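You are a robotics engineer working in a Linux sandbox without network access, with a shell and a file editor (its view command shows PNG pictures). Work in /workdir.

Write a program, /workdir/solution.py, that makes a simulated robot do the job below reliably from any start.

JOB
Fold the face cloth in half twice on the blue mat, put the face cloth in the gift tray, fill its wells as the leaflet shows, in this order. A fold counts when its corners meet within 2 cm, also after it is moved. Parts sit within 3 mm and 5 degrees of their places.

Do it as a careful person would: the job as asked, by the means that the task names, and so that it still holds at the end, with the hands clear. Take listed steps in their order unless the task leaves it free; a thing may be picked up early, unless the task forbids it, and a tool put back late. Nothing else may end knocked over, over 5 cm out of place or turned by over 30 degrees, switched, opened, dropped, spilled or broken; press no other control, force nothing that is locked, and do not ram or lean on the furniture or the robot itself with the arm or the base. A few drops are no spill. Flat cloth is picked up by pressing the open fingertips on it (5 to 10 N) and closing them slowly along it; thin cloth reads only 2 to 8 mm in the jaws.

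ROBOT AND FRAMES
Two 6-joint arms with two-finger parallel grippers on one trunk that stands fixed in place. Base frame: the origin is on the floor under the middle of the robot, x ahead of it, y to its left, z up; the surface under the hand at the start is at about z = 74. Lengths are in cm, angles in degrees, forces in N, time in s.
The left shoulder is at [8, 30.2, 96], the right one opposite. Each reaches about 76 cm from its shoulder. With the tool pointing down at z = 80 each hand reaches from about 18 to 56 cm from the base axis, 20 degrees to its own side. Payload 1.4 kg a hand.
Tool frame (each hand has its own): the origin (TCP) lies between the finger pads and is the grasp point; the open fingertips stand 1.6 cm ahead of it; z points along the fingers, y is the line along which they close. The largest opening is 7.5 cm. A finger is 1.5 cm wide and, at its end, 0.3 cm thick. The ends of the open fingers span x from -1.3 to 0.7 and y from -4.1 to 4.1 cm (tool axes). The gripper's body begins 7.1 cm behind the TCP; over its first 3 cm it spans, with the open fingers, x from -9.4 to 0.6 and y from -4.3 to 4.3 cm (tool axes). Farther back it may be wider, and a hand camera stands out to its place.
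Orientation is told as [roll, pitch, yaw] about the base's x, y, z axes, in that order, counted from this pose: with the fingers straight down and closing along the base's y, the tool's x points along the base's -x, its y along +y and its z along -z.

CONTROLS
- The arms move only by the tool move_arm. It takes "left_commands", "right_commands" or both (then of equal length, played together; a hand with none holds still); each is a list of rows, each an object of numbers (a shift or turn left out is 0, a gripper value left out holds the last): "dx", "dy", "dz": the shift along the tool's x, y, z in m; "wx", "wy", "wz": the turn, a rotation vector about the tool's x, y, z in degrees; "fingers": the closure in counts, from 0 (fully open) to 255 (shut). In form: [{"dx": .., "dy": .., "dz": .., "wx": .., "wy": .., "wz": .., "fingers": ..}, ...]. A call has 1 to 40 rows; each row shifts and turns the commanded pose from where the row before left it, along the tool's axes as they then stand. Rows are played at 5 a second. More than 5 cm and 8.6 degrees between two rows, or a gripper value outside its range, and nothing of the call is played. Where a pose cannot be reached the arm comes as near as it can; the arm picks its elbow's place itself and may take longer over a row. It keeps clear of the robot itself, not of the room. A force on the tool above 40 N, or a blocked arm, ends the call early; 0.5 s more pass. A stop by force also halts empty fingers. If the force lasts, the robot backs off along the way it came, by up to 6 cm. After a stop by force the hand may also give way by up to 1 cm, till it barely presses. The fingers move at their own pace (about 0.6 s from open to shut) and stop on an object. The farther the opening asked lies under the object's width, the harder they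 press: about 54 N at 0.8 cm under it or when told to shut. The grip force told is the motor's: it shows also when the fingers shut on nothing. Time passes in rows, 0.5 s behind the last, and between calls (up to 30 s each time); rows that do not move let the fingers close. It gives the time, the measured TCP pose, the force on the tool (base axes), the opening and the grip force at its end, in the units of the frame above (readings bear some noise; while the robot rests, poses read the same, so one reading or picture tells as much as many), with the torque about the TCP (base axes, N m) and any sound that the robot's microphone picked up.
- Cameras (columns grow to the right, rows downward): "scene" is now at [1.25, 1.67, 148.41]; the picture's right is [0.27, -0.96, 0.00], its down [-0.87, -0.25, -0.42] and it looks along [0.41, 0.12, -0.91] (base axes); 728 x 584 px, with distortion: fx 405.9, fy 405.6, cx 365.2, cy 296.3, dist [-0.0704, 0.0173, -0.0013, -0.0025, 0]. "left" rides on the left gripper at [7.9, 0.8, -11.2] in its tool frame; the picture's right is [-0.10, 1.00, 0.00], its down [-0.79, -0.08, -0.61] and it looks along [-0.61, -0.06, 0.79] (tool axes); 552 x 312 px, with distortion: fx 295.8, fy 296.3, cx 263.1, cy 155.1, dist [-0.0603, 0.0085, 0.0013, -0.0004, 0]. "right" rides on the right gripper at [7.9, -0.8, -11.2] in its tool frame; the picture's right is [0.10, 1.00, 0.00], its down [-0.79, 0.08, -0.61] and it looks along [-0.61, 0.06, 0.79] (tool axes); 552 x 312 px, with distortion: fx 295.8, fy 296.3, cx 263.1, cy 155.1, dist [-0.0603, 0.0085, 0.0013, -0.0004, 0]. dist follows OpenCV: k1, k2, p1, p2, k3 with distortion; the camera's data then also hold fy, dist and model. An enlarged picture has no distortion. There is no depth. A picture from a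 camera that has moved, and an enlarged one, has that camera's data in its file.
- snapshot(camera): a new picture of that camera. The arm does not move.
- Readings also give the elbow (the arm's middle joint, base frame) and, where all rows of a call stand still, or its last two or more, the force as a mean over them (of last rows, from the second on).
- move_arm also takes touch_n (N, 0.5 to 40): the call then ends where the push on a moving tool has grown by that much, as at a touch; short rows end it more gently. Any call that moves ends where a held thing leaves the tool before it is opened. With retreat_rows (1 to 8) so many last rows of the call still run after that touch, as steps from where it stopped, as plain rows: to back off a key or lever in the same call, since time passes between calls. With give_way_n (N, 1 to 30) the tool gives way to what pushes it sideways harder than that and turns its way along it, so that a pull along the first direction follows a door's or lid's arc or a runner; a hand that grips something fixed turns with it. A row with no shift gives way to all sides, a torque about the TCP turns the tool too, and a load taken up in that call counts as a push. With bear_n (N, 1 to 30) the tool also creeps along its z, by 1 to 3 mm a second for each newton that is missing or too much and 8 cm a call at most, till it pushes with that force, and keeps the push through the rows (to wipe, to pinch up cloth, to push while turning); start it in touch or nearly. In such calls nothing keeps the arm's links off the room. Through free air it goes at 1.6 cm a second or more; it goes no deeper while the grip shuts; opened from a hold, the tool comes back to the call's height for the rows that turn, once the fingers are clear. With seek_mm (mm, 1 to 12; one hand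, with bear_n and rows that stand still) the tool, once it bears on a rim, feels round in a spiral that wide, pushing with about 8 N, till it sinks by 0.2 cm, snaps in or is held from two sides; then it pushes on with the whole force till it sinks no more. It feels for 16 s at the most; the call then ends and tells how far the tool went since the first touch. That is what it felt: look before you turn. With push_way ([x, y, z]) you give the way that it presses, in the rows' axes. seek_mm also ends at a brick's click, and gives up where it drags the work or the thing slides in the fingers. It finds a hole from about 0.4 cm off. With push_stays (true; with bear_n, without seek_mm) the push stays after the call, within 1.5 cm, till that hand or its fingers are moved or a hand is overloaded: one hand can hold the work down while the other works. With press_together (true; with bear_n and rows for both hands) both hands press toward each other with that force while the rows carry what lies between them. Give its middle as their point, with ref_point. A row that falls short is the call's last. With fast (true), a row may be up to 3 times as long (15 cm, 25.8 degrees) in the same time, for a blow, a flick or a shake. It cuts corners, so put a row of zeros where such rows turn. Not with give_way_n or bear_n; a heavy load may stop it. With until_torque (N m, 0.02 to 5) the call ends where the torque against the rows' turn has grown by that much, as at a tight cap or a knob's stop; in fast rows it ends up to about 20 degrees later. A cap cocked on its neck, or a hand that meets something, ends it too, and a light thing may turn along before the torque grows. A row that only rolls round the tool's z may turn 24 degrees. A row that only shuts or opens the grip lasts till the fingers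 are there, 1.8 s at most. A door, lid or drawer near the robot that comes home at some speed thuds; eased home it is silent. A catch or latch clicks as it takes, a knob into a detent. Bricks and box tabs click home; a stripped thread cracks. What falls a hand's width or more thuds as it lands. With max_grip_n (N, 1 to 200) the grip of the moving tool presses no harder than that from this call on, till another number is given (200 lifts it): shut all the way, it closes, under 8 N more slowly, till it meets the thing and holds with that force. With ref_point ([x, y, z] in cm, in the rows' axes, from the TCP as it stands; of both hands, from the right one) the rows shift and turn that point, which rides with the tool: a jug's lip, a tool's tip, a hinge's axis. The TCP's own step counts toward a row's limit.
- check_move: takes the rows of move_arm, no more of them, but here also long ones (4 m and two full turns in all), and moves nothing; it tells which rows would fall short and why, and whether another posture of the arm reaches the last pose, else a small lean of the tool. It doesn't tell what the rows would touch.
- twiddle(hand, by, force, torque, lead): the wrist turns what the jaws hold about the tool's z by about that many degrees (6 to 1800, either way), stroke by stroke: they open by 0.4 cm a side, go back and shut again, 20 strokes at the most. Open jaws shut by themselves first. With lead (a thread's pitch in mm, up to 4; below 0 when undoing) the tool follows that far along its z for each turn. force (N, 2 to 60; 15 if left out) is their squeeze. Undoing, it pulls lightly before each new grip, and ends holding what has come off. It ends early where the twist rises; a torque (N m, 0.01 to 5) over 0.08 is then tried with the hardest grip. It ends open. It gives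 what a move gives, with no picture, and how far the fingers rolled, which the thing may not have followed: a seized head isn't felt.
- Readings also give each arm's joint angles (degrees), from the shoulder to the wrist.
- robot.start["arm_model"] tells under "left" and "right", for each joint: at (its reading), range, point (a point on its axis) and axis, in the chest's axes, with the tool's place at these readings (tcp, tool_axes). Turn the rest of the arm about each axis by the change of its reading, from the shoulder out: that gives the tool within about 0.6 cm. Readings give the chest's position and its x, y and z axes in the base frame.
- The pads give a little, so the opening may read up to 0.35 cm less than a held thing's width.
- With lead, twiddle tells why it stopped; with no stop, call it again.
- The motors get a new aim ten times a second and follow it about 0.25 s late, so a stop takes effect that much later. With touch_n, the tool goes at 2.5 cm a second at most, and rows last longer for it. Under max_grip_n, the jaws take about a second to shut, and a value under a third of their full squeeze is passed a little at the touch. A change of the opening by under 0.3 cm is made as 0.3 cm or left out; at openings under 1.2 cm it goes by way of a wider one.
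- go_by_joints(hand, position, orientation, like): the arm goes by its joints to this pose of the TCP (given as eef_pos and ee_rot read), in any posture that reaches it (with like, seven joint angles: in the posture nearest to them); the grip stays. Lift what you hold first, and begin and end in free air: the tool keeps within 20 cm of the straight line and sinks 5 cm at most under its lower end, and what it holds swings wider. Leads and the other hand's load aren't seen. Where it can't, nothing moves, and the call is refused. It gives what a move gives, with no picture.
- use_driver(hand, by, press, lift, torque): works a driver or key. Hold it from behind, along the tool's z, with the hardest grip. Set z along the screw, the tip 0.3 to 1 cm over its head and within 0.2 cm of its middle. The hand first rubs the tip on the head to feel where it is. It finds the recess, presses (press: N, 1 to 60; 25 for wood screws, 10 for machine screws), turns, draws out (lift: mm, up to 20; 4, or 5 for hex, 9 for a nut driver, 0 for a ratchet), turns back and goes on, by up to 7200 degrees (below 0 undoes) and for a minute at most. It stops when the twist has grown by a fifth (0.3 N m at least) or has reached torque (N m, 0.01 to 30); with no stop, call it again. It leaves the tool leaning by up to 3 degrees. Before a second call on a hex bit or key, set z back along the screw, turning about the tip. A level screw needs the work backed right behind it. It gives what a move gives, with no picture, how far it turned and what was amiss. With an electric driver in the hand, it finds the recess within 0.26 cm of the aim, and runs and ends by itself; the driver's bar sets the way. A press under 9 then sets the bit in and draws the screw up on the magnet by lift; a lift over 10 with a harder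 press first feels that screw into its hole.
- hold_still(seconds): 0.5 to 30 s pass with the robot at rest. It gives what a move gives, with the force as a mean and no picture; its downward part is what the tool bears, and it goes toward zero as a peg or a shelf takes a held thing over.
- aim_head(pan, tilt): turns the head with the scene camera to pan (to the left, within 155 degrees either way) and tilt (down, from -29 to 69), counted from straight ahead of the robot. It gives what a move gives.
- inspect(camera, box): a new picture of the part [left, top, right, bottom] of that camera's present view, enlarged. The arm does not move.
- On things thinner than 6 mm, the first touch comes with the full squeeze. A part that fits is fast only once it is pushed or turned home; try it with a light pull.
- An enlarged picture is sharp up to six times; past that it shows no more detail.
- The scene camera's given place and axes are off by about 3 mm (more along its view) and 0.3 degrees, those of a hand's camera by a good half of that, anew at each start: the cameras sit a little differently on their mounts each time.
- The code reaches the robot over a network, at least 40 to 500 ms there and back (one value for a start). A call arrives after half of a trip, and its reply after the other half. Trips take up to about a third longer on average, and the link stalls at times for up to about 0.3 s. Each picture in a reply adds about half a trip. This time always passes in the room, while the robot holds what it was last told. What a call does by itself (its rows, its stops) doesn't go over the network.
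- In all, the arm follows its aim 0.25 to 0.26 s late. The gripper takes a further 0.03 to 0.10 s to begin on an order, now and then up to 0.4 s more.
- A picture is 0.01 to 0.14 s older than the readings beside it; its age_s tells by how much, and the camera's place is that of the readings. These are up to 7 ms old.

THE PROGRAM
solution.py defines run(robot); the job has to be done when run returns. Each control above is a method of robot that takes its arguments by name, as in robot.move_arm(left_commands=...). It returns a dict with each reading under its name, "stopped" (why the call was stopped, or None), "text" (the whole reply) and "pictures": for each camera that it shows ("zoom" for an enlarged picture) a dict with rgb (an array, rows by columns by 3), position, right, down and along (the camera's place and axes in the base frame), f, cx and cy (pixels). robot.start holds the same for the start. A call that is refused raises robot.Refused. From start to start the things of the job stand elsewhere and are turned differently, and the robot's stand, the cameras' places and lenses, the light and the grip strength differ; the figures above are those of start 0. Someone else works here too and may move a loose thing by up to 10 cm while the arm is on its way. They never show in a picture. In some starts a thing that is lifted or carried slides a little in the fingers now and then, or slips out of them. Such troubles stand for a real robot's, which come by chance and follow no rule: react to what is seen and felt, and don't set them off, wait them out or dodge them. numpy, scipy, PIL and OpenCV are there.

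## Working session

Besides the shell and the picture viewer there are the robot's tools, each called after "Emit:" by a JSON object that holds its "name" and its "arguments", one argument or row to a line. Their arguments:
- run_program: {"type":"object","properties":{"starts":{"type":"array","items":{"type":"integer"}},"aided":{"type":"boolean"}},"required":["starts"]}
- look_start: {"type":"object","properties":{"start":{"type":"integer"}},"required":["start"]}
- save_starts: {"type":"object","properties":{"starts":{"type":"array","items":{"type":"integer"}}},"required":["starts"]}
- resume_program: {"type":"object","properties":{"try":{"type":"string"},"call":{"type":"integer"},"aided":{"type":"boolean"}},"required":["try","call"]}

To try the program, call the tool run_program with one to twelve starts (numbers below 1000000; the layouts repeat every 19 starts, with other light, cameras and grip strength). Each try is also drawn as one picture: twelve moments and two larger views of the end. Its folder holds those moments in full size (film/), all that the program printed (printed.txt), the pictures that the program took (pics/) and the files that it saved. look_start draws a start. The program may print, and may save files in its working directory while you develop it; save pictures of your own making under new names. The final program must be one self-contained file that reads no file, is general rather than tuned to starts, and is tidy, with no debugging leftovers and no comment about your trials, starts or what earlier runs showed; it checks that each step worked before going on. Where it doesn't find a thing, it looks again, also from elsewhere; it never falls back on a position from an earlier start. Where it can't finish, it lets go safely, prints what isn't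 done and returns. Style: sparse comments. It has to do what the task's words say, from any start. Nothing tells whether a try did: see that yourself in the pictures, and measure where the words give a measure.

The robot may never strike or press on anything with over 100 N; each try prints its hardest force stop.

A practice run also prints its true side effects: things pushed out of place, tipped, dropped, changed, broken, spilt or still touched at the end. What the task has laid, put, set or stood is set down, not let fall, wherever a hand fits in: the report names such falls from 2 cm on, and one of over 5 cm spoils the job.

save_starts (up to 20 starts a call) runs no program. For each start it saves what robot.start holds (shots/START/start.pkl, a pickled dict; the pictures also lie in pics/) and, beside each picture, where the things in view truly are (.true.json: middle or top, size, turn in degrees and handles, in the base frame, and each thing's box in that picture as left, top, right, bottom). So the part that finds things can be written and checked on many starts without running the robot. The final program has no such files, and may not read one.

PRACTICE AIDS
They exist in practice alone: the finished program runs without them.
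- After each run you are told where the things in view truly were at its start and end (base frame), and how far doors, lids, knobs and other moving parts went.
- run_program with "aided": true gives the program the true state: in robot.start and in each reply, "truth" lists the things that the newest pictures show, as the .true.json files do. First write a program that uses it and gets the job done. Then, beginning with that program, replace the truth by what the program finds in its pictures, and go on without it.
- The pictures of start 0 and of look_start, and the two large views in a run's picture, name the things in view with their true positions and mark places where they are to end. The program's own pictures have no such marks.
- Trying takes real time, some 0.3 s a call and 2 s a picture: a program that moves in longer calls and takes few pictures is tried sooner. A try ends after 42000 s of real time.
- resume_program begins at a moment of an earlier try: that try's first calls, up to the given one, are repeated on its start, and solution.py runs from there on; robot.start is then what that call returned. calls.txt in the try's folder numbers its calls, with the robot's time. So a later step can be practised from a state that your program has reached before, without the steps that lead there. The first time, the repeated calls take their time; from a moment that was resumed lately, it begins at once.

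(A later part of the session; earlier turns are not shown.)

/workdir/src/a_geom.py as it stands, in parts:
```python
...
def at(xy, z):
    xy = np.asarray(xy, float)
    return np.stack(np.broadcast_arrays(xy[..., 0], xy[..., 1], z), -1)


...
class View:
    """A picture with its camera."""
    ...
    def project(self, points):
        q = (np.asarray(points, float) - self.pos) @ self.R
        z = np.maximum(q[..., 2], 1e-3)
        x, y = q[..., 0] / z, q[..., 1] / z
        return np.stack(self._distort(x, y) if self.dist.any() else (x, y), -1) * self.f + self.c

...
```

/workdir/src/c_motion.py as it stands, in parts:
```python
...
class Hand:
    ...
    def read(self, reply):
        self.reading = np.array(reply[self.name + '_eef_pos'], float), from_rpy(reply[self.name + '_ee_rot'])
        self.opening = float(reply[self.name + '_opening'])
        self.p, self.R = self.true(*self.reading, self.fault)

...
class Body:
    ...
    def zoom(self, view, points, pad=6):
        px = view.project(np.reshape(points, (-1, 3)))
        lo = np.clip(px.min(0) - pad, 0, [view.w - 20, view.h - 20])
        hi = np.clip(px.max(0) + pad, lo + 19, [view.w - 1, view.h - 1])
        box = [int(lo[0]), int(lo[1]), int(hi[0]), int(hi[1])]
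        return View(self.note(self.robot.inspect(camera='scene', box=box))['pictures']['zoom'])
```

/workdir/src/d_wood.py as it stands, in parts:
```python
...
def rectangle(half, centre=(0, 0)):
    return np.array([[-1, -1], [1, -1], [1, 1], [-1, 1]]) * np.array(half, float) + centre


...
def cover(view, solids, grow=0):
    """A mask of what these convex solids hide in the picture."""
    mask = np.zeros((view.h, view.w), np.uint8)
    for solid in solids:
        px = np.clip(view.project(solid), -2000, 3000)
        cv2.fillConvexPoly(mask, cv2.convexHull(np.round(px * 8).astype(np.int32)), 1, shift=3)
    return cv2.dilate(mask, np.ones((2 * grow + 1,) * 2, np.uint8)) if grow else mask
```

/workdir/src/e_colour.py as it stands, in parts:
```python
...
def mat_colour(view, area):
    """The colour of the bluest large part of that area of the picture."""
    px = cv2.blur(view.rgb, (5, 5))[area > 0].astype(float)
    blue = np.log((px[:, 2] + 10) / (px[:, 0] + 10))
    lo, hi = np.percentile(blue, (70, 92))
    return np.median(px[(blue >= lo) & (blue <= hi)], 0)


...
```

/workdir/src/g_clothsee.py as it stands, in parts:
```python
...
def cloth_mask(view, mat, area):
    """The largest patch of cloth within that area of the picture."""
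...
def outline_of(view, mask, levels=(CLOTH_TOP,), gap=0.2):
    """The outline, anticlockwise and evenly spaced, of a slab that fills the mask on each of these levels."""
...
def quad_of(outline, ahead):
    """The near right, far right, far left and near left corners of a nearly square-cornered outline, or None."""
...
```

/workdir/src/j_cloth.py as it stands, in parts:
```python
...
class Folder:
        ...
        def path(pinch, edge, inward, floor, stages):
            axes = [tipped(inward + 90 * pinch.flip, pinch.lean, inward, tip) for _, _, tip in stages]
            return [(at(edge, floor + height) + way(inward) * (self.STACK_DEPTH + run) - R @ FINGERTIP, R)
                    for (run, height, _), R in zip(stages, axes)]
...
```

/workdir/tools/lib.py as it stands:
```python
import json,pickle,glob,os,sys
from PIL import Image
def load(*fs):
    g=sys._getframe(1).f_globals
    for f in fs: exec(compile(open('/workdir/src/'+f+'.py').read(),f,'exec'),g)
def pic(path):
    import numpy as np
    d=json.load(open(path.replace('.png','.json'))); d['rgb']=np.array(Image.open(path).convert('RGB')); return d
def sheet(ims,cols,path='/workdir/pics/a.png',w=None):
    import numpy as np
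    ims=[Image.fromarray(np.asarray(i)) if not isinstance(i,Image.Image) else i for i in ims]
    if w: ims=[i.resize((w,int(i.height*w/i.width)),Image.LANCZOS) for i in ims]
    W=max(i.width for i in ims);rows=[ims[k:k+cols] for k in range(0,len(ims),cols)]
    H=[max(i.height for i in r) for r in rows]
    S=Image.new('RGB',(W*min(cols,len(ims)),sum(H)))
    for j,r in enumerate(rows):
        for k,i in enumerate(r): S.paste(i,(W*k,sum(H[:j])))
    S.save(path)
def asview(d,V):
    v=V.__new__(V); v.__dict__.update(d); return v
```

Emit:
{"name": "run_program", "arguments": {
  "starts": [8,1,0,13,12,4],
  "aided": true
}}

```text
start 8: the program ran to its end; ended at 119 s after 53 calls; force stops 0; side effects: none; picture: runs/014_start8/film.png
truly, at the start (base frame, cm): face cloth middle [34.2, 9.8, 76.2], its own corners [[36.8, 16.9, 74.8], [28.9, 10.5, 74.3], [31.7, -4.2, 74.3], [43.5, 15.4, 74.4]], 33% lying open; blue mat top [52.2, 12.0, 74.0], turned 90.0 degrees; gift tray top [32.2, -21.6, 74.5], turned 91.0 degrees; gift tray middle [38.7, -21.5, 75.4], turned -89.0 degrees; bath oil bottle middle [42.5, 29.4, 77.8], turned 71.0 degrees; balm tin middle [32.7, 27.6, 75.4], turned 137.0 degrees; bath fizzer middle [20.2, 55.8, 76.2], turned -132.0 degrees; lilac soap middle [43.5, 55.9, 77.0], turned -76.0 degrees; nail brush middle [24.9, 33.7, 76.3], turned -118.0 degrees; goods board middle [34.2, 45.4, 74.4], turned -91.0 degrees
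truly, at the end (base frame, cm): face cloth middle [31.0, 6.9, 74.8], its own corners [[27.8, 21.0, 74.3], [28.4, -6.4, 74.3], [27.1, -7.2, 76.8], [25.7, 20.0, 76.3]], 46% lying open; blue mat top [52.2, 12.0, 74.0], turned 90.0 degrees; gift tray top [32.2, -21.6, 74.5], turned 91.0 degrees; gift tray middle [38.7, -21.5, 75.4], turned -89.0 degrees; bath oil bottle middle [42.5, 29.4, 77.8], turned 71.0 degrees; balm tin middle [32.7, 27.6, 75.4], turned 137.0 degrees; bath fizzer middle [20.2, 55.8, 76.2], turned -132.0 degrees; lilac soap middle [43.5, 55.9, 77.0], turned -76.0 degrees; nail brush middle [24.9, 33.7, 76.3], turned -118.0 degrees
fold_once 03:2.3 12:1.5
Mishap('the folded cloth does not lie square')

start 1: the program crashed; ended at 45 s after 19 calls; force stops 0; side effects: none; picture: runs/014_start1/film.png
truly, at the start (base frame, cm): face cloth middle [34.3, 17.5, 76.2], its own corners [[35.4, 25.1, 74.8], [28.9, 17.5, 74.3], [34.0, 3.3, 74.3], [42.2, 24.9, 74.4]], 33% lying open; blue mat top [52.2, 22.0, 74.0], turned 90.0 degrees; gift tray top [28.3, -13.9, 74.5], turned 93.0 degrees; gift tray middle [34.8, -13.6, 75.4], turned -87.0 degrees; bath oil bottle middle [30.9, 39.8, 77.8], turned 45.0 degrees; balm tin middle [29.3, 50.2, 76.3], turned 160.0 degrees; bath fizzer middle [21.6, 63.4, 76.5], turned 139.0 degrees; lilac soap middle [44.6, 64.3, 77.2], turned 126.0 degrees; nail brush middle [42.6, 43.8, 76.4], turned 56.0 degrees; goods board middle [33.0, 55.0, 74.4], turned -90.0 degrees
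truly, at the end (base frame, cm): face cloth middle [34.3, 17.5, 76.2], its own corners [[35.4, 25.1, 74.8], [28.9, 17.5, 74.3], [34.0, 3.3, 74.3], [42.2, 24.9, 74.4]], 33% lying open; blue mat top [52.2, 22.0, 74.0], turned 90.0 degrees; gift tray top [33.5, -20.7, 74.5], turned 92.0 degrees; gift tray middle [40.0, -20.4, 75.4], turned -88.0 degrees; bath oil bottle middle [30.9, 39.8, 77.8], turned 45.0 degrees; balm tin middle [29.3, 50.2, 76.3], turned 160.0 degrees; bath fizzer middle [21.6, 63.4, 76.5], turned 139.0 degrees; lilac soap middle [44.6, 64.3, 77.2], turned 126.0 degrees; nail brush middle [42.6, 43.8, 76.4], turned 56.0 degrees; goods board middle [33.0, 55.0, 74.4], turned -90.0 degrees; teal t-shirt middle [37.2, -79.0, 76.2], its own corners (two of the hem, then the upper outer ends) [[32.1, -81.3, 74.3], [37.6, -78.4, 74.2], [40.4, -85.2, 74.1], [32.8, -67.5, 74.1]], the middle of its top edge [41.7, -75.5, 74.2], 22% lying open
Traceback (most recent call last):
  File "solution.py", line 1461, in run
    for h in w.hands: w.calibrate(h);log(h.name,len(h.looks),h.fault)
                      ~~~~~~~~~~~^^^
  File "solution.py", line 1437, in wrapper
    out = _f(self, *a, **k)
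  File "solution.py", line 1128, in calibrate
    raise Mishap('the %s camera did not make out the tray' % hand.name)
<run_path>.Mishap: the left camera did not make out the tray

start 0: the program ran to its end; ended at 114 s after 46 calls; force stops 0; side effects: face cloth is still touched; picture: runs/014_start0/film.png
truly, at the start (base frame, cm): face cloth middle [45.6, 27.1, 76.1], its own corners [[46.9, 34.5, 74.4], [40.1, 27.3, 74.3], [44.8, 13.0, 74.3], [54.4, 34.1, 74.4]], 34% lying open; blue mat top [57.2, 22.0, 74.0], turned 90.0 degrees; gift tray top [37.0, -9.7, 74.5], turned 95.0 degrees; gift tray middle [43.5, -9.1, 75.4], turned -85.0 degrees; bath oil bottle middle [40.7, 49.9, 78.7], turned -36.0 degrees; balm tin middle [43.1, 42.6, 75.4], turned 86.0 degrees; bath fizzer middle [44.4, 63.6, 76.5], turned 33.0 degrees; lilac soap middle [51.5, 64.0, 77.2], turned -8.0 degrees; nail brush middle [48.8, 44.1, 76.2], turned -83.0 degrees; goods board middle [40.9, 57.4, 74.4], turned -93.0 degrees
truly, at the end (base frame, cm): face cloth middle [37.6, 19.3, 76.7], its own corners [[27.8, 33.3, 74.3], [26.6, 7.8, 74.4], [43.7, 4.5, 82.3], [43.9, 31.9, 83.6]], 59% lying open; blue mat top [57.2, 22.0, 74.0], turned 90.0 degrees; gift tray top [30.8, -11.3, 74.5], turned 95.0 degrees; gift tray middle [37.3, -10.8, 75.4], turned -85.0 degrees; bath oil bottle middle [40.7, 49.9, 78.7], turned -36.0 degrees; balm tin middle [43.1, 42.6, 75.4], turned 86.0 degrees; bath fizzer middle [44.4, 63.6, 76.5], turned 33.0 degrees; nail brush middle [48.8, 44.1, 76.2], turned -83.0 degrees; goods board middle [40.9, 57.4, 74.4], turned -93.0 degrees; gift set leaflet middle [80.9, 13.6, 87.3], turned -85.0 degrees
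Mishap('the cloth did not lie out flat')

start 13: the program ran to its end; ended at 166 s after 82 calls; force stops 0; side effects: none; picture: runs/014_start13/film.png
truly, at the start (base frame, cm): face cloth middle [38.1, 2.6, 76.1], its own corners [[40.6, 9.6, 74.6], [32.6, 3.9, 74.3], [35.4, -9.6, 77.2], [47.4, 8.6, 74.4]], 33% lying open; blue mat top [52.2, 12.0, 74.0], turned 90.0 degrees; gift tray top [28.7, -19.6, 74.5], turned 88.0 degrees; gift tray middle [35.2, -19.8, 75.4], turned -92.0 degrees; bath oil bottle middle [29.7, 30.3, 75.6], turned -3.0 degrees; balm tin middle [32.9, 27.0, 75.4], turned -143.0 degrees; bath fizzer middle [44.7, 52.5, 76.5], turned 172.0 degrees; nail brush middle [42.6, 45.2, 76.6], turned 162.0 degrees; goods board middle [33.0, 45.3, 74.4], turned -94.0 degrees
truly, at the end (base frame, cm): face cloth middle [32.2, 2.4, 75.6], its own corners [[31.6, -2.6, 78.9], [29.4, -3.3, 74.3], [27.4, -4.0, 76.0], [28.6, -6.3, 76.0]], 24% lying open; gift tray top [28.7, -19.6, 74.5], turned 88.0 degrees; gift tray middle [35.2, -19.8, 75.4], turned -92.0 degrees; bath oil bottle middle [29.7, 30.3, 75.6], turned -3.0 degrees; balm tin middle [33.0, 27.0, 75.4], turned -143.0 degrees; bath fizzer middle [44.7, 52.5, 76.5], turned 172.0 degrees; lilac soap middle [15.5, 55.6, 75.2], turned -86.0 degrees; nail brush middle [42.6, 45.2, 76.6], turned 162.0 degrees; gift set leaflet middle [68.5, 20.8, 87.3], turned -80.0 degrees
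fold_once 03:2.2 12:2.0
Mishap('left hand out of reach, approached as far as the arm can')

start 12: the program ran to its end; ended at 161 s after 69 calls; force stops 0; side effects: none; picture: runs/014_start12/film.png
truly, at the start (base frame, cm): face cloth middle [40.4, 30.4, 76.3], its own corners [[40.1, 38.1, 74.3], [35.7, 29.2, 74.3], [44.3, 16.9, 74.3], [46.4, 39.0, 74.5]], 31% lying open; blue mat top [62.2, 32.0, 74.0], turned 90.0 degrees; gift tray top [36.2, 0.3, 74.5], turned 95.0 degrees; gift tray middle [42.7, 0.9, 75.4], turned -85.0 degrees; bath oil bottle middle [53.3, 61.0, 78.7], turned 32.0 degrees; balm tin middle [53.8, 47.2, 75.4], turned -156.0 degrees; bath fizzer middle [31.8, 69.5, 76.1], turned -31.0 degrees; lilac soap middle [45.6, 70.9, 77.2], turned 24.0 degrees; nail brush middle [40.8, 48.1, 75.7], turned -12.0 degrees; goods board middle [46.9, 66.5, 74.4], turned -83.0 degrees
truly, at the end (base frame, cm): face cloth middle [31.1, 29.0, 74.9], its own corners [[26.2, 43.2, 74.3], [30.1, 16.1, 74.3], [27.9, 14.8, 75.9], [25.6, 41.8, 76.5]], 46% lying open; blue mat top [62.2, 32.0, 74.0], turned 90.0 degrees; gift tray top [36.2, 0.3, 74.5], turned 95.0 degrees; gift tray middle [42.7, 0.9, 75.4], turned -85.0 degrees; bath oil bottle middle [53.3, 61.0, 78.7], turned 32.0 degrees; balm tin middle [53.8, 47.2, 75.4], turned -156.0 degrees; bath fizzer middle [31.8, 69.5, 76.1], turned -31.0 degrees; lilac soap middle [45.6, 70.9, 77.2], turned 24.0 degrees; nail brush middle [40.8, 48.1, 75.7], turned -12.0 degrees; teal t-shirt middle [47.2, -69.0, 76.2], its own corners (two of the hem, then the upper outer ends) [[42.2, -71.3, 74.3], [47.6, -68.4, 74.2], [50.5, -75.2, 74.1], [42.8, -57.5, 74.1]], the middle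 of its top edge [51.7, -65.5, 74.2], 22% lying open
fold_once 03:1.5 12:2.6
Mishap('the folded cloth does not lie square')

start 4: the program ran to its end; ended at 148 s after 69 calls; force stops 0; side effects: none; picture: runs/014_start4/film.png
truly, at the start (base frame, cm): face cloth middle [38.9, 7.5, 76.0], its own corners [[41.4, 14.5, 74.3], [33.5, 8.8, 74.3], [36.0, -6.7, 74.3], [49.2, 13.2, 74.4]], 35% lying open; blue mat top [52.2, 12.0, 74.0], turned 90.0 degrees; gift tray top [28.5, -19.0, 74.5], turned 98.0 degrees; gift tray middle [35.0, -18.1, 75.4], turned -82.0 degrees; bath oil bottle middle [27.9, 30.5, 77.8], turned 175.0 degrees; balm tin middle [36.3, 29.6, 75.4], turned -171.0 degrees; bath fizzer middle [40.6, 51.4, 76.5], turned -91.0 degrees; lilac soap middle [27.6, 53.6, 77.2], turned -163.0 degrees; nail brush middle [34.5, 36.7, 76.6], turned 157.0 degrees; goods board middle [35.8, 45.2, 74.4], turned -90.0 degrees; gift set leaflet middle [72.3, 11.9, 87.3], turned -108.0 degrees
truly, at the end (base frame, cm): face cloth middle [33.5, 10.1, 74.8], its own corners [[28.8, 23.8, 74.3], [32.1, -3.3, 74.3], [30.9, -4.0, 76.7], [27.7, 22.8, 76.0]], 47% lying open; blue mat top [52.2, 12.0, 74.0], turned 90.0 degrees; gift tray top [28.5, -19.0, 74.5], turned 98.0 degrees; gift tray middle [35.0, -18.1, 75.4], turned -82.0 degrees; bath oil bottle middle [27.9, 30.5, 77.8], turned 175.0 degrees; balm tin middle [36.3, 29.6, 75.4], turned -171.0 degrees; bath fizzer middle [40.6, 51.4, 76.5], turned -91.0 degrees; lilac soap middle [27.6, 53.6, 77.2], turned -163.0 degrees; nail brush middle [34.5, 36.7, 76.6], turned 157.0 degrees
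fold_once 03:1.5 12:1.4
Mishap('the folded cloth does not lie square')
```

```bash
cd /workdir; cat runs/014_start8/log.txt | cut -c1-230; ls runs/014_start8/pics | head -60
```

```text
   4/   7    15r  l[-0.9 62.3 99. ] e[-1  0  0] Fz-2 o7.50 r[ 25.6 -43.8  98. ] e[ 0 -1  0] Fz0 o7.50 
   4/  12 layout 8 {'STACK_SIDE': 2}
   4/  45 offset [0.2 0.1]
   4/  45 > calibrate
  23/  71    32r  l[ 41.1 -11.6  87.1] e[ 0 -1  1] Fz-1 o7.50 
  26/  79    12r  l[ 37.8 -12.1  83.9] e[-1  1 -2] Fz-1 o7.50 
  30/  86    9r  l[ 31.5 -18.8  86.9] e[ 0  2 -2] Fz0 o7.50 
  38/ 100    33r  l[-0.7 62.4 98.8] e[ 1  1 -2] Fz-0 o7.50 
  38/ 100 left 3 [ 0.2  0.3  0.1  1.5 -1.2  3.5  0.1  0.1  0.   0.5 -0.4 -0.1  0.  -0.   0.  -0.1  0.   0. ]
  38/ 100 > calibrate
  42/ 109    18r  r[ 46.9 -25.6  85.6] e[0 0 1] Fz-1 o7.50 
  46/ 116    12r  r[ 42.7 -22.4  85.5] e[1 0 0] Fz-2 o7.50 
  49/ 124    12r  r[ 44.6 -17.6  85.4] e[-1 -1 -1] Fz-1 o7.50 
  53/ 131    10r  r[ 25.9 -43.8  98. ] e[ 2 -1  0] Fz2 o7.50 
  53/ 131 right 3 [-0.1  0.4 -0.   0.8 -0.2 -3.1 -0.1  0.2  0.   0.7  0.2 -0.2 -0.2 -0.4  0.  -0.1 -0.2  0. ]
  53/ 136 > pinch
  56/ 140    1r  r[ 25.9 -43.7  98. ] e[2 0 0] Fz0 o4.09 [[36.8,16.9,74.8],[28.9,10.5,74.3],[31.7,-4.2,74.3],[43.5,15.4,74.4]] o0.33 t80.0
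  59/ 148    13r  r[32.7 -2.7 79.7] e[-2  0  1] Fz1 o4.09 [[36.8,16.9,74.8],[28.9,10.5,74.3],[31.7,-4.2,74.3],[43.5,15.4,74.4]] o0.33 t80.0
  60/ 151    1r  r[32.8 -2.6 77. ] e[-1  1  2] Fz2 o4.09 [[36.8,16.9,74.8],[28.9,10.5,74.3],[31.7,-4.2,74.3],[43.5,15.4,74.4]] o0.33 t80.0
  61/ 153    1r  r[32.8 -2.7 76.8] e[-1  0 -1] Fz-0 o4.09 [[36.8,16.9,74.8],[28.9,10.5,74.3],[31.7,-4.2,74.3],[43.5,15.4,74.4]] o0.33 t80.0
  64/ 183    14r bear_n  r[32.9 -2.7 75.8] e[0 0 0] Fz7 o4.09 [[36.8,16.9,74.8],[28.9,10.5,74.3],[31.7,-4.2,74.3],[43.5,15.4,74.4]] o0.33 t80.0
  67/ 213    10r bear_n  r[32.7 -1.1 75.8] e[0 0 0] Fz8 o0.39 [[36.8,16.9,74.8],[28.9,10.5,74.3],[31.7,-2.0,74.3],[43.5,15.4,74.4]] o0.32 t80.0
  68/ 224    1r  r[32.6 -0.9 76.8] e[-1  2 -5] Fz-2 o0.39 [[36.8,16.9,74.8],[28.9,10.5,74.3],[31.4,-1.7,75.2],[43.5,15.4,74.4]] o0.32 t80.0
  68/ 224 > pinch
  69/ 236    1r  l[-0.8 62.3 98.9] e[ 1  0 -1] Fz2 o4.09 [[36.8,16.9,74.8],[28.9,10.5,74.3],[31.4,-1.7,75.2],[43.5,15.4,74.4]] o0.32 t80.0
  76/ 301    29r  l[42.5 13.9 79.8] e[-1  0  1] Fz0 o4.09 [[36.8,16.9,74.8],[28.9,10.5,74.3],[31.4,-1.6,75.2],[43.5,15.4,74.4]] o0.32 t80.0
  76/ 307    1r  l[42.5 14.  77.1] e[-2  0  1] Fz2 o4.09 [[36.8,16.9,74.8],[28.9,10.5,74.3],[31.4,-1.6,75.2],[43.5,15.4,74.5]] o0.32 t79.9
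  77/ 313    1r  l[42.6 14.  76.9] e[ 0  1 -1] Fz1 o4.09 [[36.8,16.9,74.8],[28.9,10.5,74.3],[31.4,-1.6,75.2],[43.5,15.4,74.5]] o0.32 t79.9
  81/ 339    14r bear_n  l[42.6 14.  75.6] e[0 0 0] Fz10 o4.09 [[36.7,16.9,74.7],[28.9,10.5,74.3],[31.4,-1.6,75.2],[43.5,15.3,74.7]] o0.32 t79.9
  88/ 407    10r bear_n  l[41.4 13.9 75.6] e[0 0 0] Fz8 o0.45 [[36.6,17.0,74.4],[28.9,10.5,74.3],[31.4,-1.6,75.3],[42.0,15.2,74.4]] o0.31 t79.9
  89/ 415    1r  l[40.7 14.1 76.5] e[-7  2 -6] Fz-1 o0.45 [[36.5,17.1,74.5],[28.9,10.5,74.3],[31.4,-1.6,75.3],[41.2,15.4,75.1]] o0.30 t79.9
  89/ 415 > plan_spread
  89/ 417 < plan_spread (array([29. ,  6.2]), np.float64(0.0), {<<run_path>.Hand object at 0x7fb651bb60d0>: np.int64(20), <<run_path>.Hand object at 0x7fb651bf52b0>: np.int64(10)})
  92/ 450    2r  r[32.4 -0.6 81.5] e[-2  2 -4] Fz-3 o0.39 l[40.2 14.2 80.9] e[-5  2 -6] Fz-2 o0.45 [[36.6,17.0,74.4],[28.9,10.5,74.3],[31.1,-1.3,79.8],[40.5,15.6,79.5]] o0.30 t81.1
  96/ 479    17r  r[ 28.4  -6.1 103.8] e[ 0  1 -5] Fz-2 o0.36 l[ 28.3  18.2 104.1] e[ 0 -2 -2] Fz-2 o0.45 [[28.9,20.9,77.3],[27.6,-5.8,77.3],[28.7,-7.4,102.4],[28.9,19.4,102.8]] o0.08 t103.8
  96/ 479 hung [[28.9,20.9,77.3],[27.6,-5.8,77.3],[28.7,-7.4,102.4],[28.9,19.4,102.8]] o0.08 t103.8
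 101/ 524    19r  r[43.5 -6.1 84.1] e[-3  1 -6] Fz0 o0.36 l[43.2 18.4 84.2] e[-7  0 -6] Fz1 o0.45 [[28.2,20.9,74.3],[28.7,-6.3,74.3],[43.9,-7.2,82.9],[43.9,19.5,83.2]] o0.72 t84.2
 101/ 524 > laid_corners
 101/ 528 < laid_corners [[26.2 -6.8] [25.7 21.1]]
 105/ 558    14r  r[28.8 -5.5 77.7] e[-4  5 -3] Fz2 o0.36 l[27.9 18.6 77.9] e[-8 -1 -1] Fz2 o0.45 [[28.2,20.9,74.4],[28.7,-6.3,74.3],[29.5,-6.8,76.3],[28.8,19.9,76.8]] o0.46 t77.8
 106/ 565    1r  l[28.6 18.7 78. ] e[-1  0  0] Fz2 o0.45 r[29.2 -5.8 77.8] e[ 0  1 -1] Fz-2 o0.36 [[28.2,20.9,74.4],[28.7,-6.3,74.3],[29.8,-7.1,76.4],[29.4,19.9,76.9]] o0.46 t77.8
 107/ 571    1r  r[28.8 -5.8 77.1] e[0 2 1] Fz2 o0.36 l[28.3 18.6 77.1] e[ 0 -1  0] Fz2 o0.45 [[28.3,20.9,74.3],[28.7,-6.3,74.3],[29.6,-7.1,75.8],[29.2,19.9,76.0]] o0.46 t77.0
 107/ 571 > let_go
 108/ 580    1r  l[28.3 18.8 77.1] e[0 1 0] Fz1 o3.05 r[28.8 -5.9 77.1] e[1 1 0] Fz2 o2.97 [[27.8,20.9,74.3],[28.4,-6.3,74.2],[27.9,-6.9,77.7],[26.8,19.9,77.8]] o0.46 t77.8
 110/ 590    6r  l[25.7 18.7 84.9] e[ 0  1 -2] Fz-2 o3.05 r[26.3 -6.1 84.8] e[ 0 -1 -2] Fz-2 o2.97 [[27.8,21.0,74.3],[28.4,-6.4,74.3],[27.1,-7.2,76.8],[25.7,20.0,76.3]] o0.46 t76.9
 117/ 602    28r  l[-1.3 62.1 99. ] e[-4 -2  0] Fz-2 o3.05 r[ 25.8 -43.9  98. ] e[ 2 -2  0] Fz1 o2.97 [[27.8,21.0,74.3],[28.4,-6.4,74.3],[27.1,-7.2,76.8],[25.7,20.0,76.3]] o0.46 t76.9
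 117/ 604 == fold_once [[27.8,21.0,74.3],[28.4,-6.4,74.3],[27.1,-7.2,76.8],[25.7,20.0,76.3]] o0.46 t76.9 03:2.3 12:1.5
 117/ 604 > quad
 117/ 610 Traceback (most recent call last):
  File "solution.py", line 1465, in run
    step();w.snap();log('==',step.__name__,cloth(),mismatch());print(step.__name__,mismatch())
    ~~~~^^
  File "solution.py", line 1334, in fold_twice
    near_right, far_right, far_left, near_left = self.quad(2)
                                                 ~~~~~~~~~^^^
  File "solution.py", line 1437, in wrapper
    out = _f(self, *a, **k)
  File "solution.py", line 1328, in quad
    raise Mishap('the folded cloth does not lie square')
<run_path>.Mishap: the folded cloth does not lie square

000_left.json
000_left.png
000_right.json
000_right.png
000_scene.json
000_scene.png
003_scene.json
003_scene.png
004_scene.json
004_scene.png
005_zoom.json
005_zoom.png
006_scene.json
006_scene.png
007_zoom.json
007_zoom.png
008_zoom.json
008_zoom.png
011_left.json
011_left.png
013_left.json
013_left.png
016_left.json
016_left.png
020_right.json
020_right.png
023_right.json
023_right.png
025_right.json
025_right.png
028_scene.json
028_scene.png
029_zoom.json
029_zoom.png
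052_zoom.json
052_zoom.png
054_zoom.json
054_zoom.png
063_scene.json
063_scene.png
064_scene.json
064_scene.png
065_zoom.json
065_zoom.png
066_zoom.json
066_zoom.png
```

```bash
cd /workdir; grep -v '^ *[0-9]*/ *[0-9]* >' runs/014_start13/log.txt | cut -c1-210 | tail -62
```

```text
  94/ 380    10r bear_n  r[34.9 -4.4 76.2] e[0 0 0] Fz10 o0.47 [[39.6,12.3,74.3],[31.0,7.3,74.3],[33.9,-5.2,75.0],[49.1,10.6,74.3]] o0.36 t79.6
  94/ 387    1r  r[34.9 -4.2 77.1] e[ 0  2 -6] Fz-1 o0.47 [[39.6,12.3,74.3],[31.0,7.3,74.3],[33.8,-5.0,75.8],[49.1,10.6,74.3]] o0.36 t79.6
  95/ 395    1r  l[-0.5 62.6 98.6] e[ 3  4 -4] Fz1 o4.12 [[39.6,12.3,74.3],[31.0,7.3,74.3],[33.8,-5.0,75.8],[49.1,10.6,74.3]] o0.36 t79.6
 101/ 437    24r  l[48.1  9.  79.3] e[ 0  1 -3] Fz1 o4.12 [[39.6,12.3,74.3],[31.0,7.3,74.3],[33.8,-4.9,75.9],[49.1,10.6,74.3]] o0.36 t79.6
 102/ 446    1r  l[48.1  8.9 76.8] e[ 0 -1 -2] Fz0 o4.12 [[39.6,12.4,74.3],[31.0,7.3,74.3],[33.8,-4.9,75.9],[49.1,10.7,74.5]] o0.36 t79.6
 102/ 453    1r  l[48.2  9.  76.8] e[ 1  0 -2] Fz-0 o4.12 [[39.6,12.4,74.3],[31.0,7.3,74.3],[33.8,-4.9,75.9],[49.1,10.7,74.5]] o0.36 t79.6
 103/ 459    1r  l[48.   9.1 76.7] e[-1  1 -2] Fz-2 o4.12 [[39.6,12.4,74.3],[31.0,7.3,74.3],[33.8,-4.9,75.9],[49.1,10.8,74.5]] o0.36 t79.6
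 104/ 464    1r  l[48.2  8.9 77. ] e[1 0 0] Fz-1 o4.12 [[39.6,12.4,74.3],[31.0,7.3,74.3],[33.8,-4.9,75.9],[49.1,10.8,74.5]] o0.36 t79.6
 107/ 494    14r bear_n  l[48.1  8.9 75.2] e[0 0 0] Fz8 o4.12 [[39.6,12.4,74.3],[31.0,7.3,74.3],[33.8,-4.9,75.9],[49.1,10.8,74.8]] o0.36 t79.6
 114/ 573    10r bear_n  l[46.8  8.5 75.2] e[0 0 0] Fz9 o0.50 [[39.6,12.4,74.3],[31.0,7.3,74.3],[33.8,-4.9,75.9],[47.0,10.4,74.6]] o0.35 t79.6
 115/ 581    1r  l[46.2  8.7 75.9] e[-7  1 -9] Fz-2 o0.50 [[39.6,12.4,74.3],[31.0,7.3,74.3],[33.9,-4.8,75.9],[46.2,10.6,75.1]] o0.35 t79.6
 115/ 582 < plan_spread (array([29. ,  7.8]), np.float64(0.0), {<<run_path>.Hand object at 0x7f5e386560d0>: np.int64(10), <<run_path>.Hand object at 0x7f5e37a012b0>: np.int64(10)})
 118/ 602    2r  r[35.1 -3.9 81.6] e[ 1  2 -5] Fz-1 o0.47 l[45.7  8.8 80.1] e[-5  1 -8] Fz-2 o0.50 [[39.6,12.4,74.3],[31.0,7.3,74.3],[33.9,-4.5,80.3],[45.6,10.6,79.3]] o0.32 t80.8
 122/ 634    18r  r[ 28.3  -4.  103.8] e[ 0  4 -5] Fz-2 o0.47 l[ 28.5  19.6 104.2] e[ 2 -3 -1] Fz-3 o0.50 [[30.3,24.3,79.0],[28.5,-2.3,76.6],[28.3,-5.3,102.5],[28.8,21.0,103.6]] o0.10 t104.8
 122/ 634 hung [[30.3,24.3,79.0],[28.5,-2.3,76.6],[28.3,-5.3,102.5],[28.8,21.0,103.6]] o0.10 t104.8
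 126/ 674    19r  r[43.8 -4.1 84.5] e[ 0  3 -3] Fz-0 o0.47 l[43.2 19.8 84.2] e[-7 -1 -6] Fz1 o0.50 [[28.9,24.0,74.3],[30.3,-3.1,74.3],[43.9,-5.3,83.5],[43.6,21.1,83.8]] o0.65 t85.0
 126/ 676 < laid_corners [[27.  -4. ] [27.3 24.5]]
 130/ 710    13r  r[30.1 -1.9 77.7] e[ 1  7 -3] Fz2 o0.47 l[29.4 21.4 77.9] e[-8 -3 -1] Fz1 o0.50 [[28.9,24.0,74.3],[30.3,-3.2,74.3],[30.5,-3.4,76.5],[30.1,22.9,77.4]] o0.46 t78.6
 131/ 719    1r  l[30.1 21.5 77.9] e[-1 -2 -1] Fz0 o0.50 r[30.  -2.4 77.9] e[ 0  3 -1] Fz-1 o0.47 [[28.9,24.0,74.3],[30.3,-3.2,74.3],[30.4,-3.8,76.6],[30.8,22.8,77.4]] o0.46 t78.6
 132/ 725    1r  l[30.3 21.6 78. ] e[ 1 -1  0] Fz1 o0.50 r[30.1 -2.4 78. ] e[1 3 0] Fz-1 o0.47 [[28.9,24.0,74.3],[30.3,-3.2,74.3],[30.5,-3.7,76.9],[30.9,22.9,77.5]] o0.46 t78.7
 132/ 732    1r  r[29.7 -2.4 77.3] e[1 3 2] Fz2 o0.47 l[29.9 21.6 77.2] e[ 1 -1  1] Fz2 o0.50 [[28.9,24.0,74.3],[30.3,-3.2,74.2],[30.2,-3.7,76.2],[30.6,22.9,76.8]] o0.46 t77.9
 133/ 742    1r  l[30.  22.  77.2] e[2 3 1] Fz1 o2.98 r[29.8 -2.6 77.3] e[2 0 2] Fz3 o2.94 [[28.9,24.0,74.3],[29.7,-3.4,74.1],[28.3,-4.0,77.3],[29.0,23.0,78.5]] o0.46 t78.5
 135/ 752    6r  l[27.3 21.9 85. ] e[ 0  1 -1] Fz-2 o2.98 r[27.1 -3.  85. ] e[ 0 -4 -1] Fz-1 o2.94 [[28.9,23.9,74.3],[29.5,-3.6,74.3],[27.6,-4.3,76.4],[26.8,23.1,76.5]] o0.46 t76.7
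 141/ 767    28r  l[-1.2 61.8 99.8] e[-4 -5  8] Fz-1 o2.98 r[ 25.4 -43.9  99.1] e[-2 -1 11] Fz-2 o2.94 [[28.9,23.9,74.3],[29.5,-3.6,74.3],[27.6,-4.3,76.4],[26.8,23.1,76.5]] o0.46 t76.7
 141/ 769 == fold_once [[28.9,23.9,74.3],[29.5,-3.6,74.3],[27.6,-4.3,76.4],[26.8,23.1,76.5]] o0.46 t76.7 03:2.2 12:2.0
 141/ 774 < quad [[26.7 -4.3] [38.5 -4.1] [38.  23.7] [25.7 23.6]]
 144/ 777    1r  l[-1.3 61.8 99.8] e[-5 -4  8] Fz1 o3.69 [[28.9,23.9,74.3],[29.5,-3.6,74.3],[27.6,-4.3,76.4],[26.8,23.1,76.5]] o0.46 t76.7
 148/ 785    17r  l[29.8 23.  80. ] e[0 2 2] Fz2 o3.69 [[28.9,23.9,74.3],[29.5,-3.6,74.3],[27.6,-4.3,76.4],[26.8,23.1,76.5]] o0.46 t76.7
 148/ 786    1r  l[29.8 23.  77.2] e[0 2 1] Fz2 o3.69 [[28.9,23.9,74.3],[29.5,-3.6,74.3],[27.6,-4.3,76.4],[26.8,23.1,76.5]] o0.46 t76.7
 149/ 789    1r  l[29.8 22.9 77.1] e[0 1 0] Fz1 o3.69 [[28.9,23.9,74.3],[29.5,-3.6,74.3],[27.6,-4.3,76.4],[26.8,23.1,76.5]] o0.46 t76.7
 152/ 813    14r bear_n  l[29.8 22.8 75.7] e[0 0 0] Fz11 o3.66 [[28.9,23.9,74.3],[29.5,-3.6,74.3],[27.6,-4.3,76.4],[27.0,22.9,76.7]] o0.46 t76.7
 155/ 845    10r bear_n  l[29.9 21.2 75.5] e[0 0 0] Fz13 o0.53 [[29.0,24.0,74.7],[29.4,-3.3,74.3],[27.5,-4.0,76.4],[29.2,21.5,77.8]] o0.44 t77.8
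 156/ 854    1r  l[30.  21.2 76.7] e[ 0  0 -3] Fz-2 o0.53 [[29.4,23.8,75.3],[29.4,-3.3,74.3],[27.5,-4.0,76.4],[29.1,21.4,78.9]] o0.44 t78.9
 161/ 904    21r  l[31.  -2.1 79.5] e[ 3 -4  1] Fz-0 o0.50 [[31.3,0.3,81.3],[29.4,-3.3,74.3],[27.5,-4.0,76.3],[30.4,-2.7,81.3]] o0.22 t81.3
 162/ 911    1r  l[30.7 -1.8 79.5] e[ 0 -2  1] Fz-0 o0.50 [[30.9,0.6,81.2],[29.4,-3.3,74.3],[27.4,-4.0,76.3],[30.0,-2.5,81.2]] o0.22 t81.2
 162/ 918    1r  l[30.6 -1.6 79.3] e[-1  1 -1] Fz2 o0.50 [[30.6,0.8,81.1],[29.4,-3.3,74.3],[27.4,-4.0,76.2],[29.9,-2.3,81.0]] o0.22 t81.1
 163/ 925    1r  l[30.6 -1.9 78.3] e[-1  2 -1] Fz1 o0.50 [[29.7,0.4,80.8],[29.4,-3.3,74.3],[27.4,-4.0,76.2],[30.0,-2.5,80.1]] o0.22 t80.8
 164/ 940    1r  l[30.7 -2.  78.3] e[ 0  0 -1] Fz0 o3.01 [[29.4,0.0,81.1],[29.4,-3.3,74.3],[27.4,-4.0,76.1],[29.1,-4.2,79.5]] o0.22 t81.1
 166/ 951    6r  l[30.7 -3.8 81.3] e[0 0 0] Fz1 o3.01 [[31.8,-2.5,79.0],[29.4,-3.3,74.3],[27.4,-4.0,76.0],[28.6,-6.3,75.9]] o0.24 t79.3
 166/ 951 Traceback (most recent call last):
  File "solution.py", line 1465, in run
    step();w.snap();log('==',step.__name__,cloth(),mismatch());print(step.__name__,mismatch())
    ~~~~^^
  File "solution.py", line 1348, in fold_twice
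    self.let_go([hand], heading(across))
    ~~~~~~~~~~~^^^^^^^^^^^^^^^^^^^^^^^^^
  File "solution.py", line 1437, in wrapper
    out = _f(self, *a, **k)
  File "solution.py", line 1321, in let_go
    w.move({hand: [(hand.aim[0] + way(toward) * run + UP * lift, hand.aim[1]) for run, lift in ((2.5, 3.5), (2.5, 8))]
    ~~~~~~^^^^^^^^^^^^^^^^^^^^^^^^^^^^^^^^^^^^^^^^^^^^^^^^^^^^^^^^^^^^^^^^^^^^^^^^^^^^^^^^^^^^^^^^^^^^^^^^^^^^^^^^^^^^
            for hand in hands}, step=2)
            ^^^^^^^^^^^^^^^^^^^^^^^^^^^
  File "solution.py", line 326, in move
    return self.play(rows, **options)
           ~~~~~~~~~^^^^^^^^^^^^^^^^^
  File "solution.py", line 1422, in play
    return _play(self, rows, may_stop, **options)
  File "solution.py", line 312, in play
    raise Mishap(stop)
<run_path>.Mishap: left hand out of reach, approached as far as the arm can
```

```bash
cd /workdir; python3 - <<'E'
import sys; sys.path.insert(0,'tools')
from lib import *
ims=[]
for n,ks in((8,(-4,-3,-1)),(12,(-4,-3,-1)),(0,(-3,-2,-1))):
    f=sorted(glob.glob(f'runs/014_start{n}/pics/*zoom.png'));ims+=[Image.open(f[k]).convert('RGB') for k in ks];print([f[k][-12:] for k in ks])
sheet([i.resize((500,int(500*i.height/i.width))) for i in ims],3)
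E
grep -h 'offset\|left 3\|right 3\|left 2\|right 2' runs/014_*/log.txt
```

```text
['052_zoom.png', '054_zoom.png', '066_zoom.png']
['073_zoom.png', '075_zoom.png', '088_zoom.png']
['056_zoom.png', '058_zoom.png', '059_zoom.png']
   4/  48 offset [-0.   0.4]
  40/ 107 left 3 [ 0.4 -0.   0.1  0.4  1.6  0.9 -0.  -0.1  0.   0.1  0.5 -0.2 -0.  -0.  -0.   0.1  0.1  0. ]
  56/ 139 right 3 [-0.   0.2  0.   1.4 -0.1 -1.  -0.1  0.1  0.   0.6  0.3 -0.  -0.   0.1 -0.  -0.4  0.1  0. ]
   4/  49 offset [ 0.3 -0.2]
   4/  48 offset [0.1 0. ]
  37/ 102 left 3 [ 0.1  0.4  0.   2.  -0.4  3.5  0.1  0.2 -0.1  1.  -0.1 -0.1 -0.1 -0.2  0.  -0.1 -0.   0. ]
  53/ 133 right 3 [-0.6  0.4  0.2  1.9 -1.2 -2.3 -0.   0.1 -0.   0.7  0.1 -0.1 -0.2  0.1  0.  -0.4 -0.  -0. ]
   4/  35 offset [ 0.2 -0. ]
  36/  89 left 3 [-0.1  0.4  0.3 -0.4 -0.   2.2  0.1  0.  -0.1  0.2 -0.  -0.2 -0.1 -0.1  0.  -0.2 -0.1  0. ]
  50/ 116 right 3 [-0.7  0.3 -0.   2.6 -2.1  2.2 -0.   0.2  0.1  1.2 -0.3  0.1  0.  -0.1  0.1 -0.  -0.3 -0. ]
   4/  43 offset [ 0.1 -0.3]
  38/  98 left 3 [ 0.4  0.3  0.3  0.6  0.5 -7.1 -0.   0.   0.   0.2  0.2 -0.2  0.   0.  -0.  -0.1  0.1  0. ]
  53/ 129 right 3 [ 0.2 -0.1  0.  -1.   1.6 -0.7 -0.1 -0.1 -0.  -0.2  0.1 -0.  -0.  -0.2  0.   0.  -0.   0. ]
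   4/  45 offset [0.2 0.1]
  38/ 100 left 3 [ 0.2  0.3  0.1  1.5 -1.2  3.5  0.1  0.1  0.   0.5 -0.4 -0.1  0.  -0.   0.  -0.1  0.   0. ]
  53/ 131 right 3 [-0.1  0.4 -0.   0.8 -0.2 -3.1 -0.1  0.2  0.   0.7  0.2 -0.2 -0.2 -0.4  0.  -0.1 -0.2  0. ]
```

View /workdir/pics/a.png

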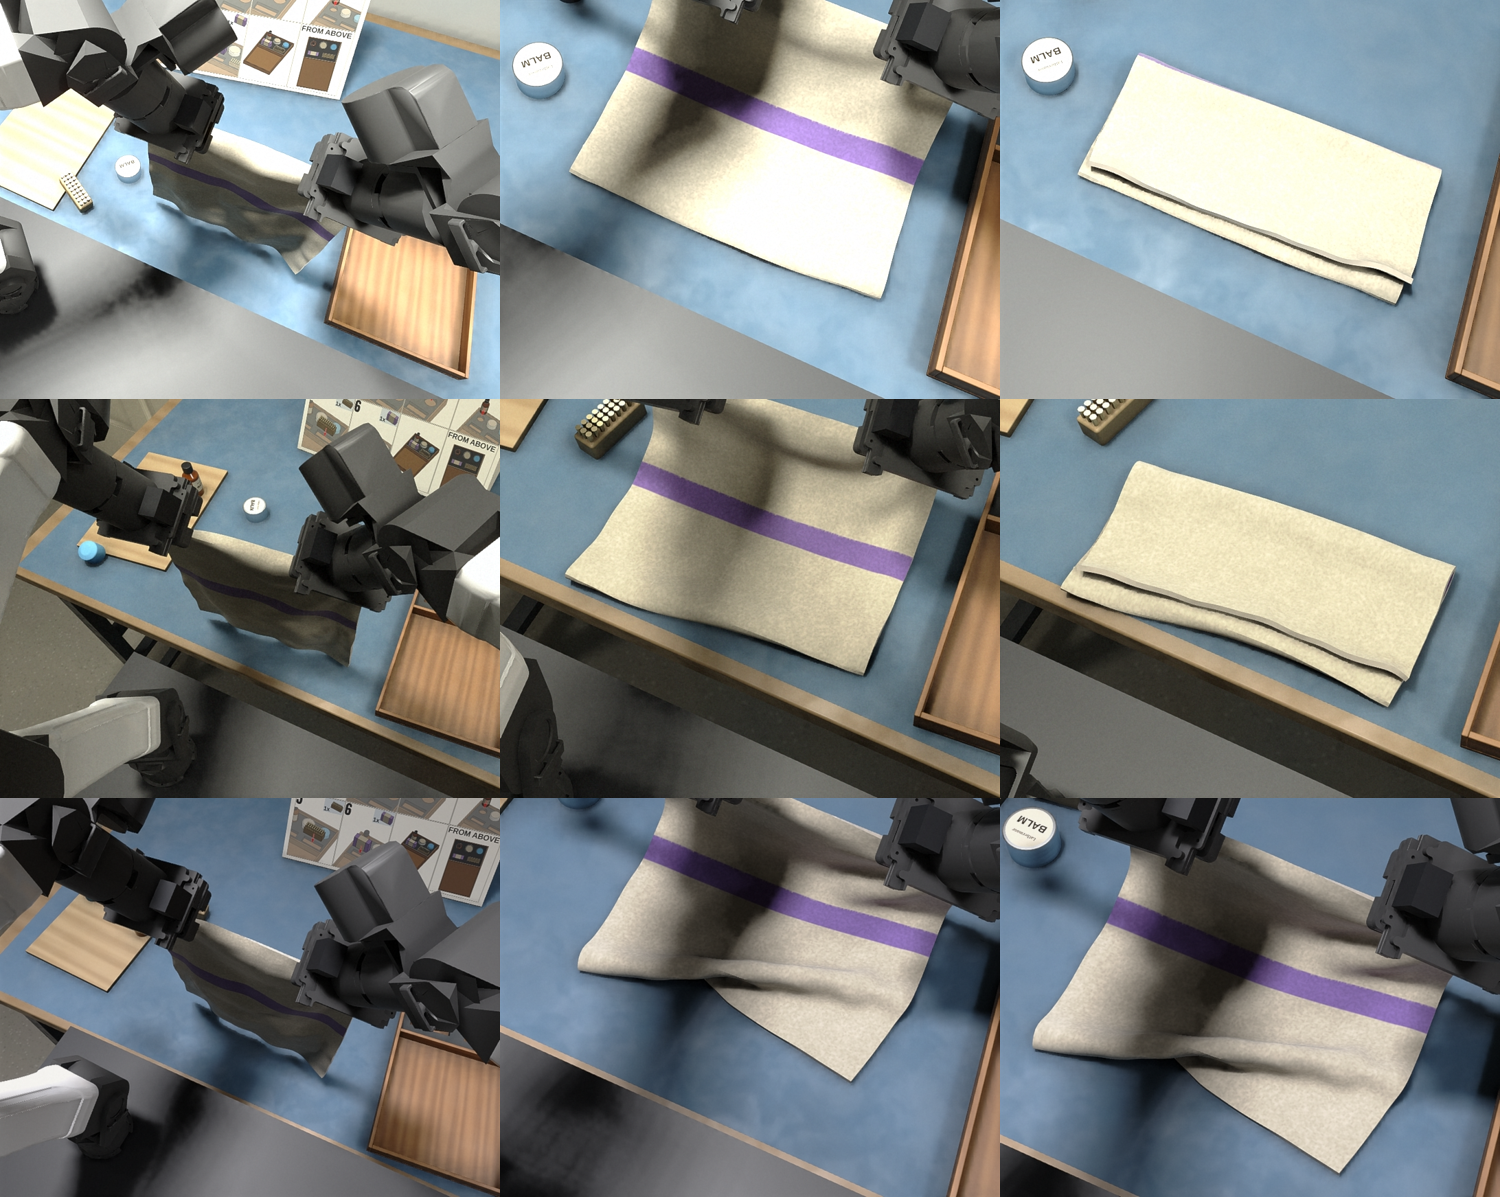

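```bash
cd /workdir; cat > tools/t19.py <<'E'
exec(open("/workdir/tools/fake.py").read().split("\nif __name__")[0])
ims=[]
for n in (8,12,4):
    f=sorted(glob.glob(f'runs/014_start{n}/pics/*zoom.png'));sc=View(pic(sorted(glob.glob(f'runs/014_start{n}/pics/*scene.png'))[1]))
    mat=mat_colour(sc,cover(sc,[at(rectangle((18,35),(42,20)),74)]))
    for k in (-2,-1):
        v=View(pic(f[k]));m=cloth_mask(v,mat,np.ones((v.h,v.w),np.uint8));o=outline_of(v,m,(74.6,75.4));im=v.rgb.copy()
        im[m==0]//=2;cv2.polylines(im,[v.project(at(o,75)).round().astype('i4')],True,(255,0,0),1);ims.append(im);print(n,quad_of(o,0))
sheet(ims,3,w=500)
E
python3 tools/t19.py | tr -d '\n'
```

```text
8 None8 None12 None12 None4 None4 None
```

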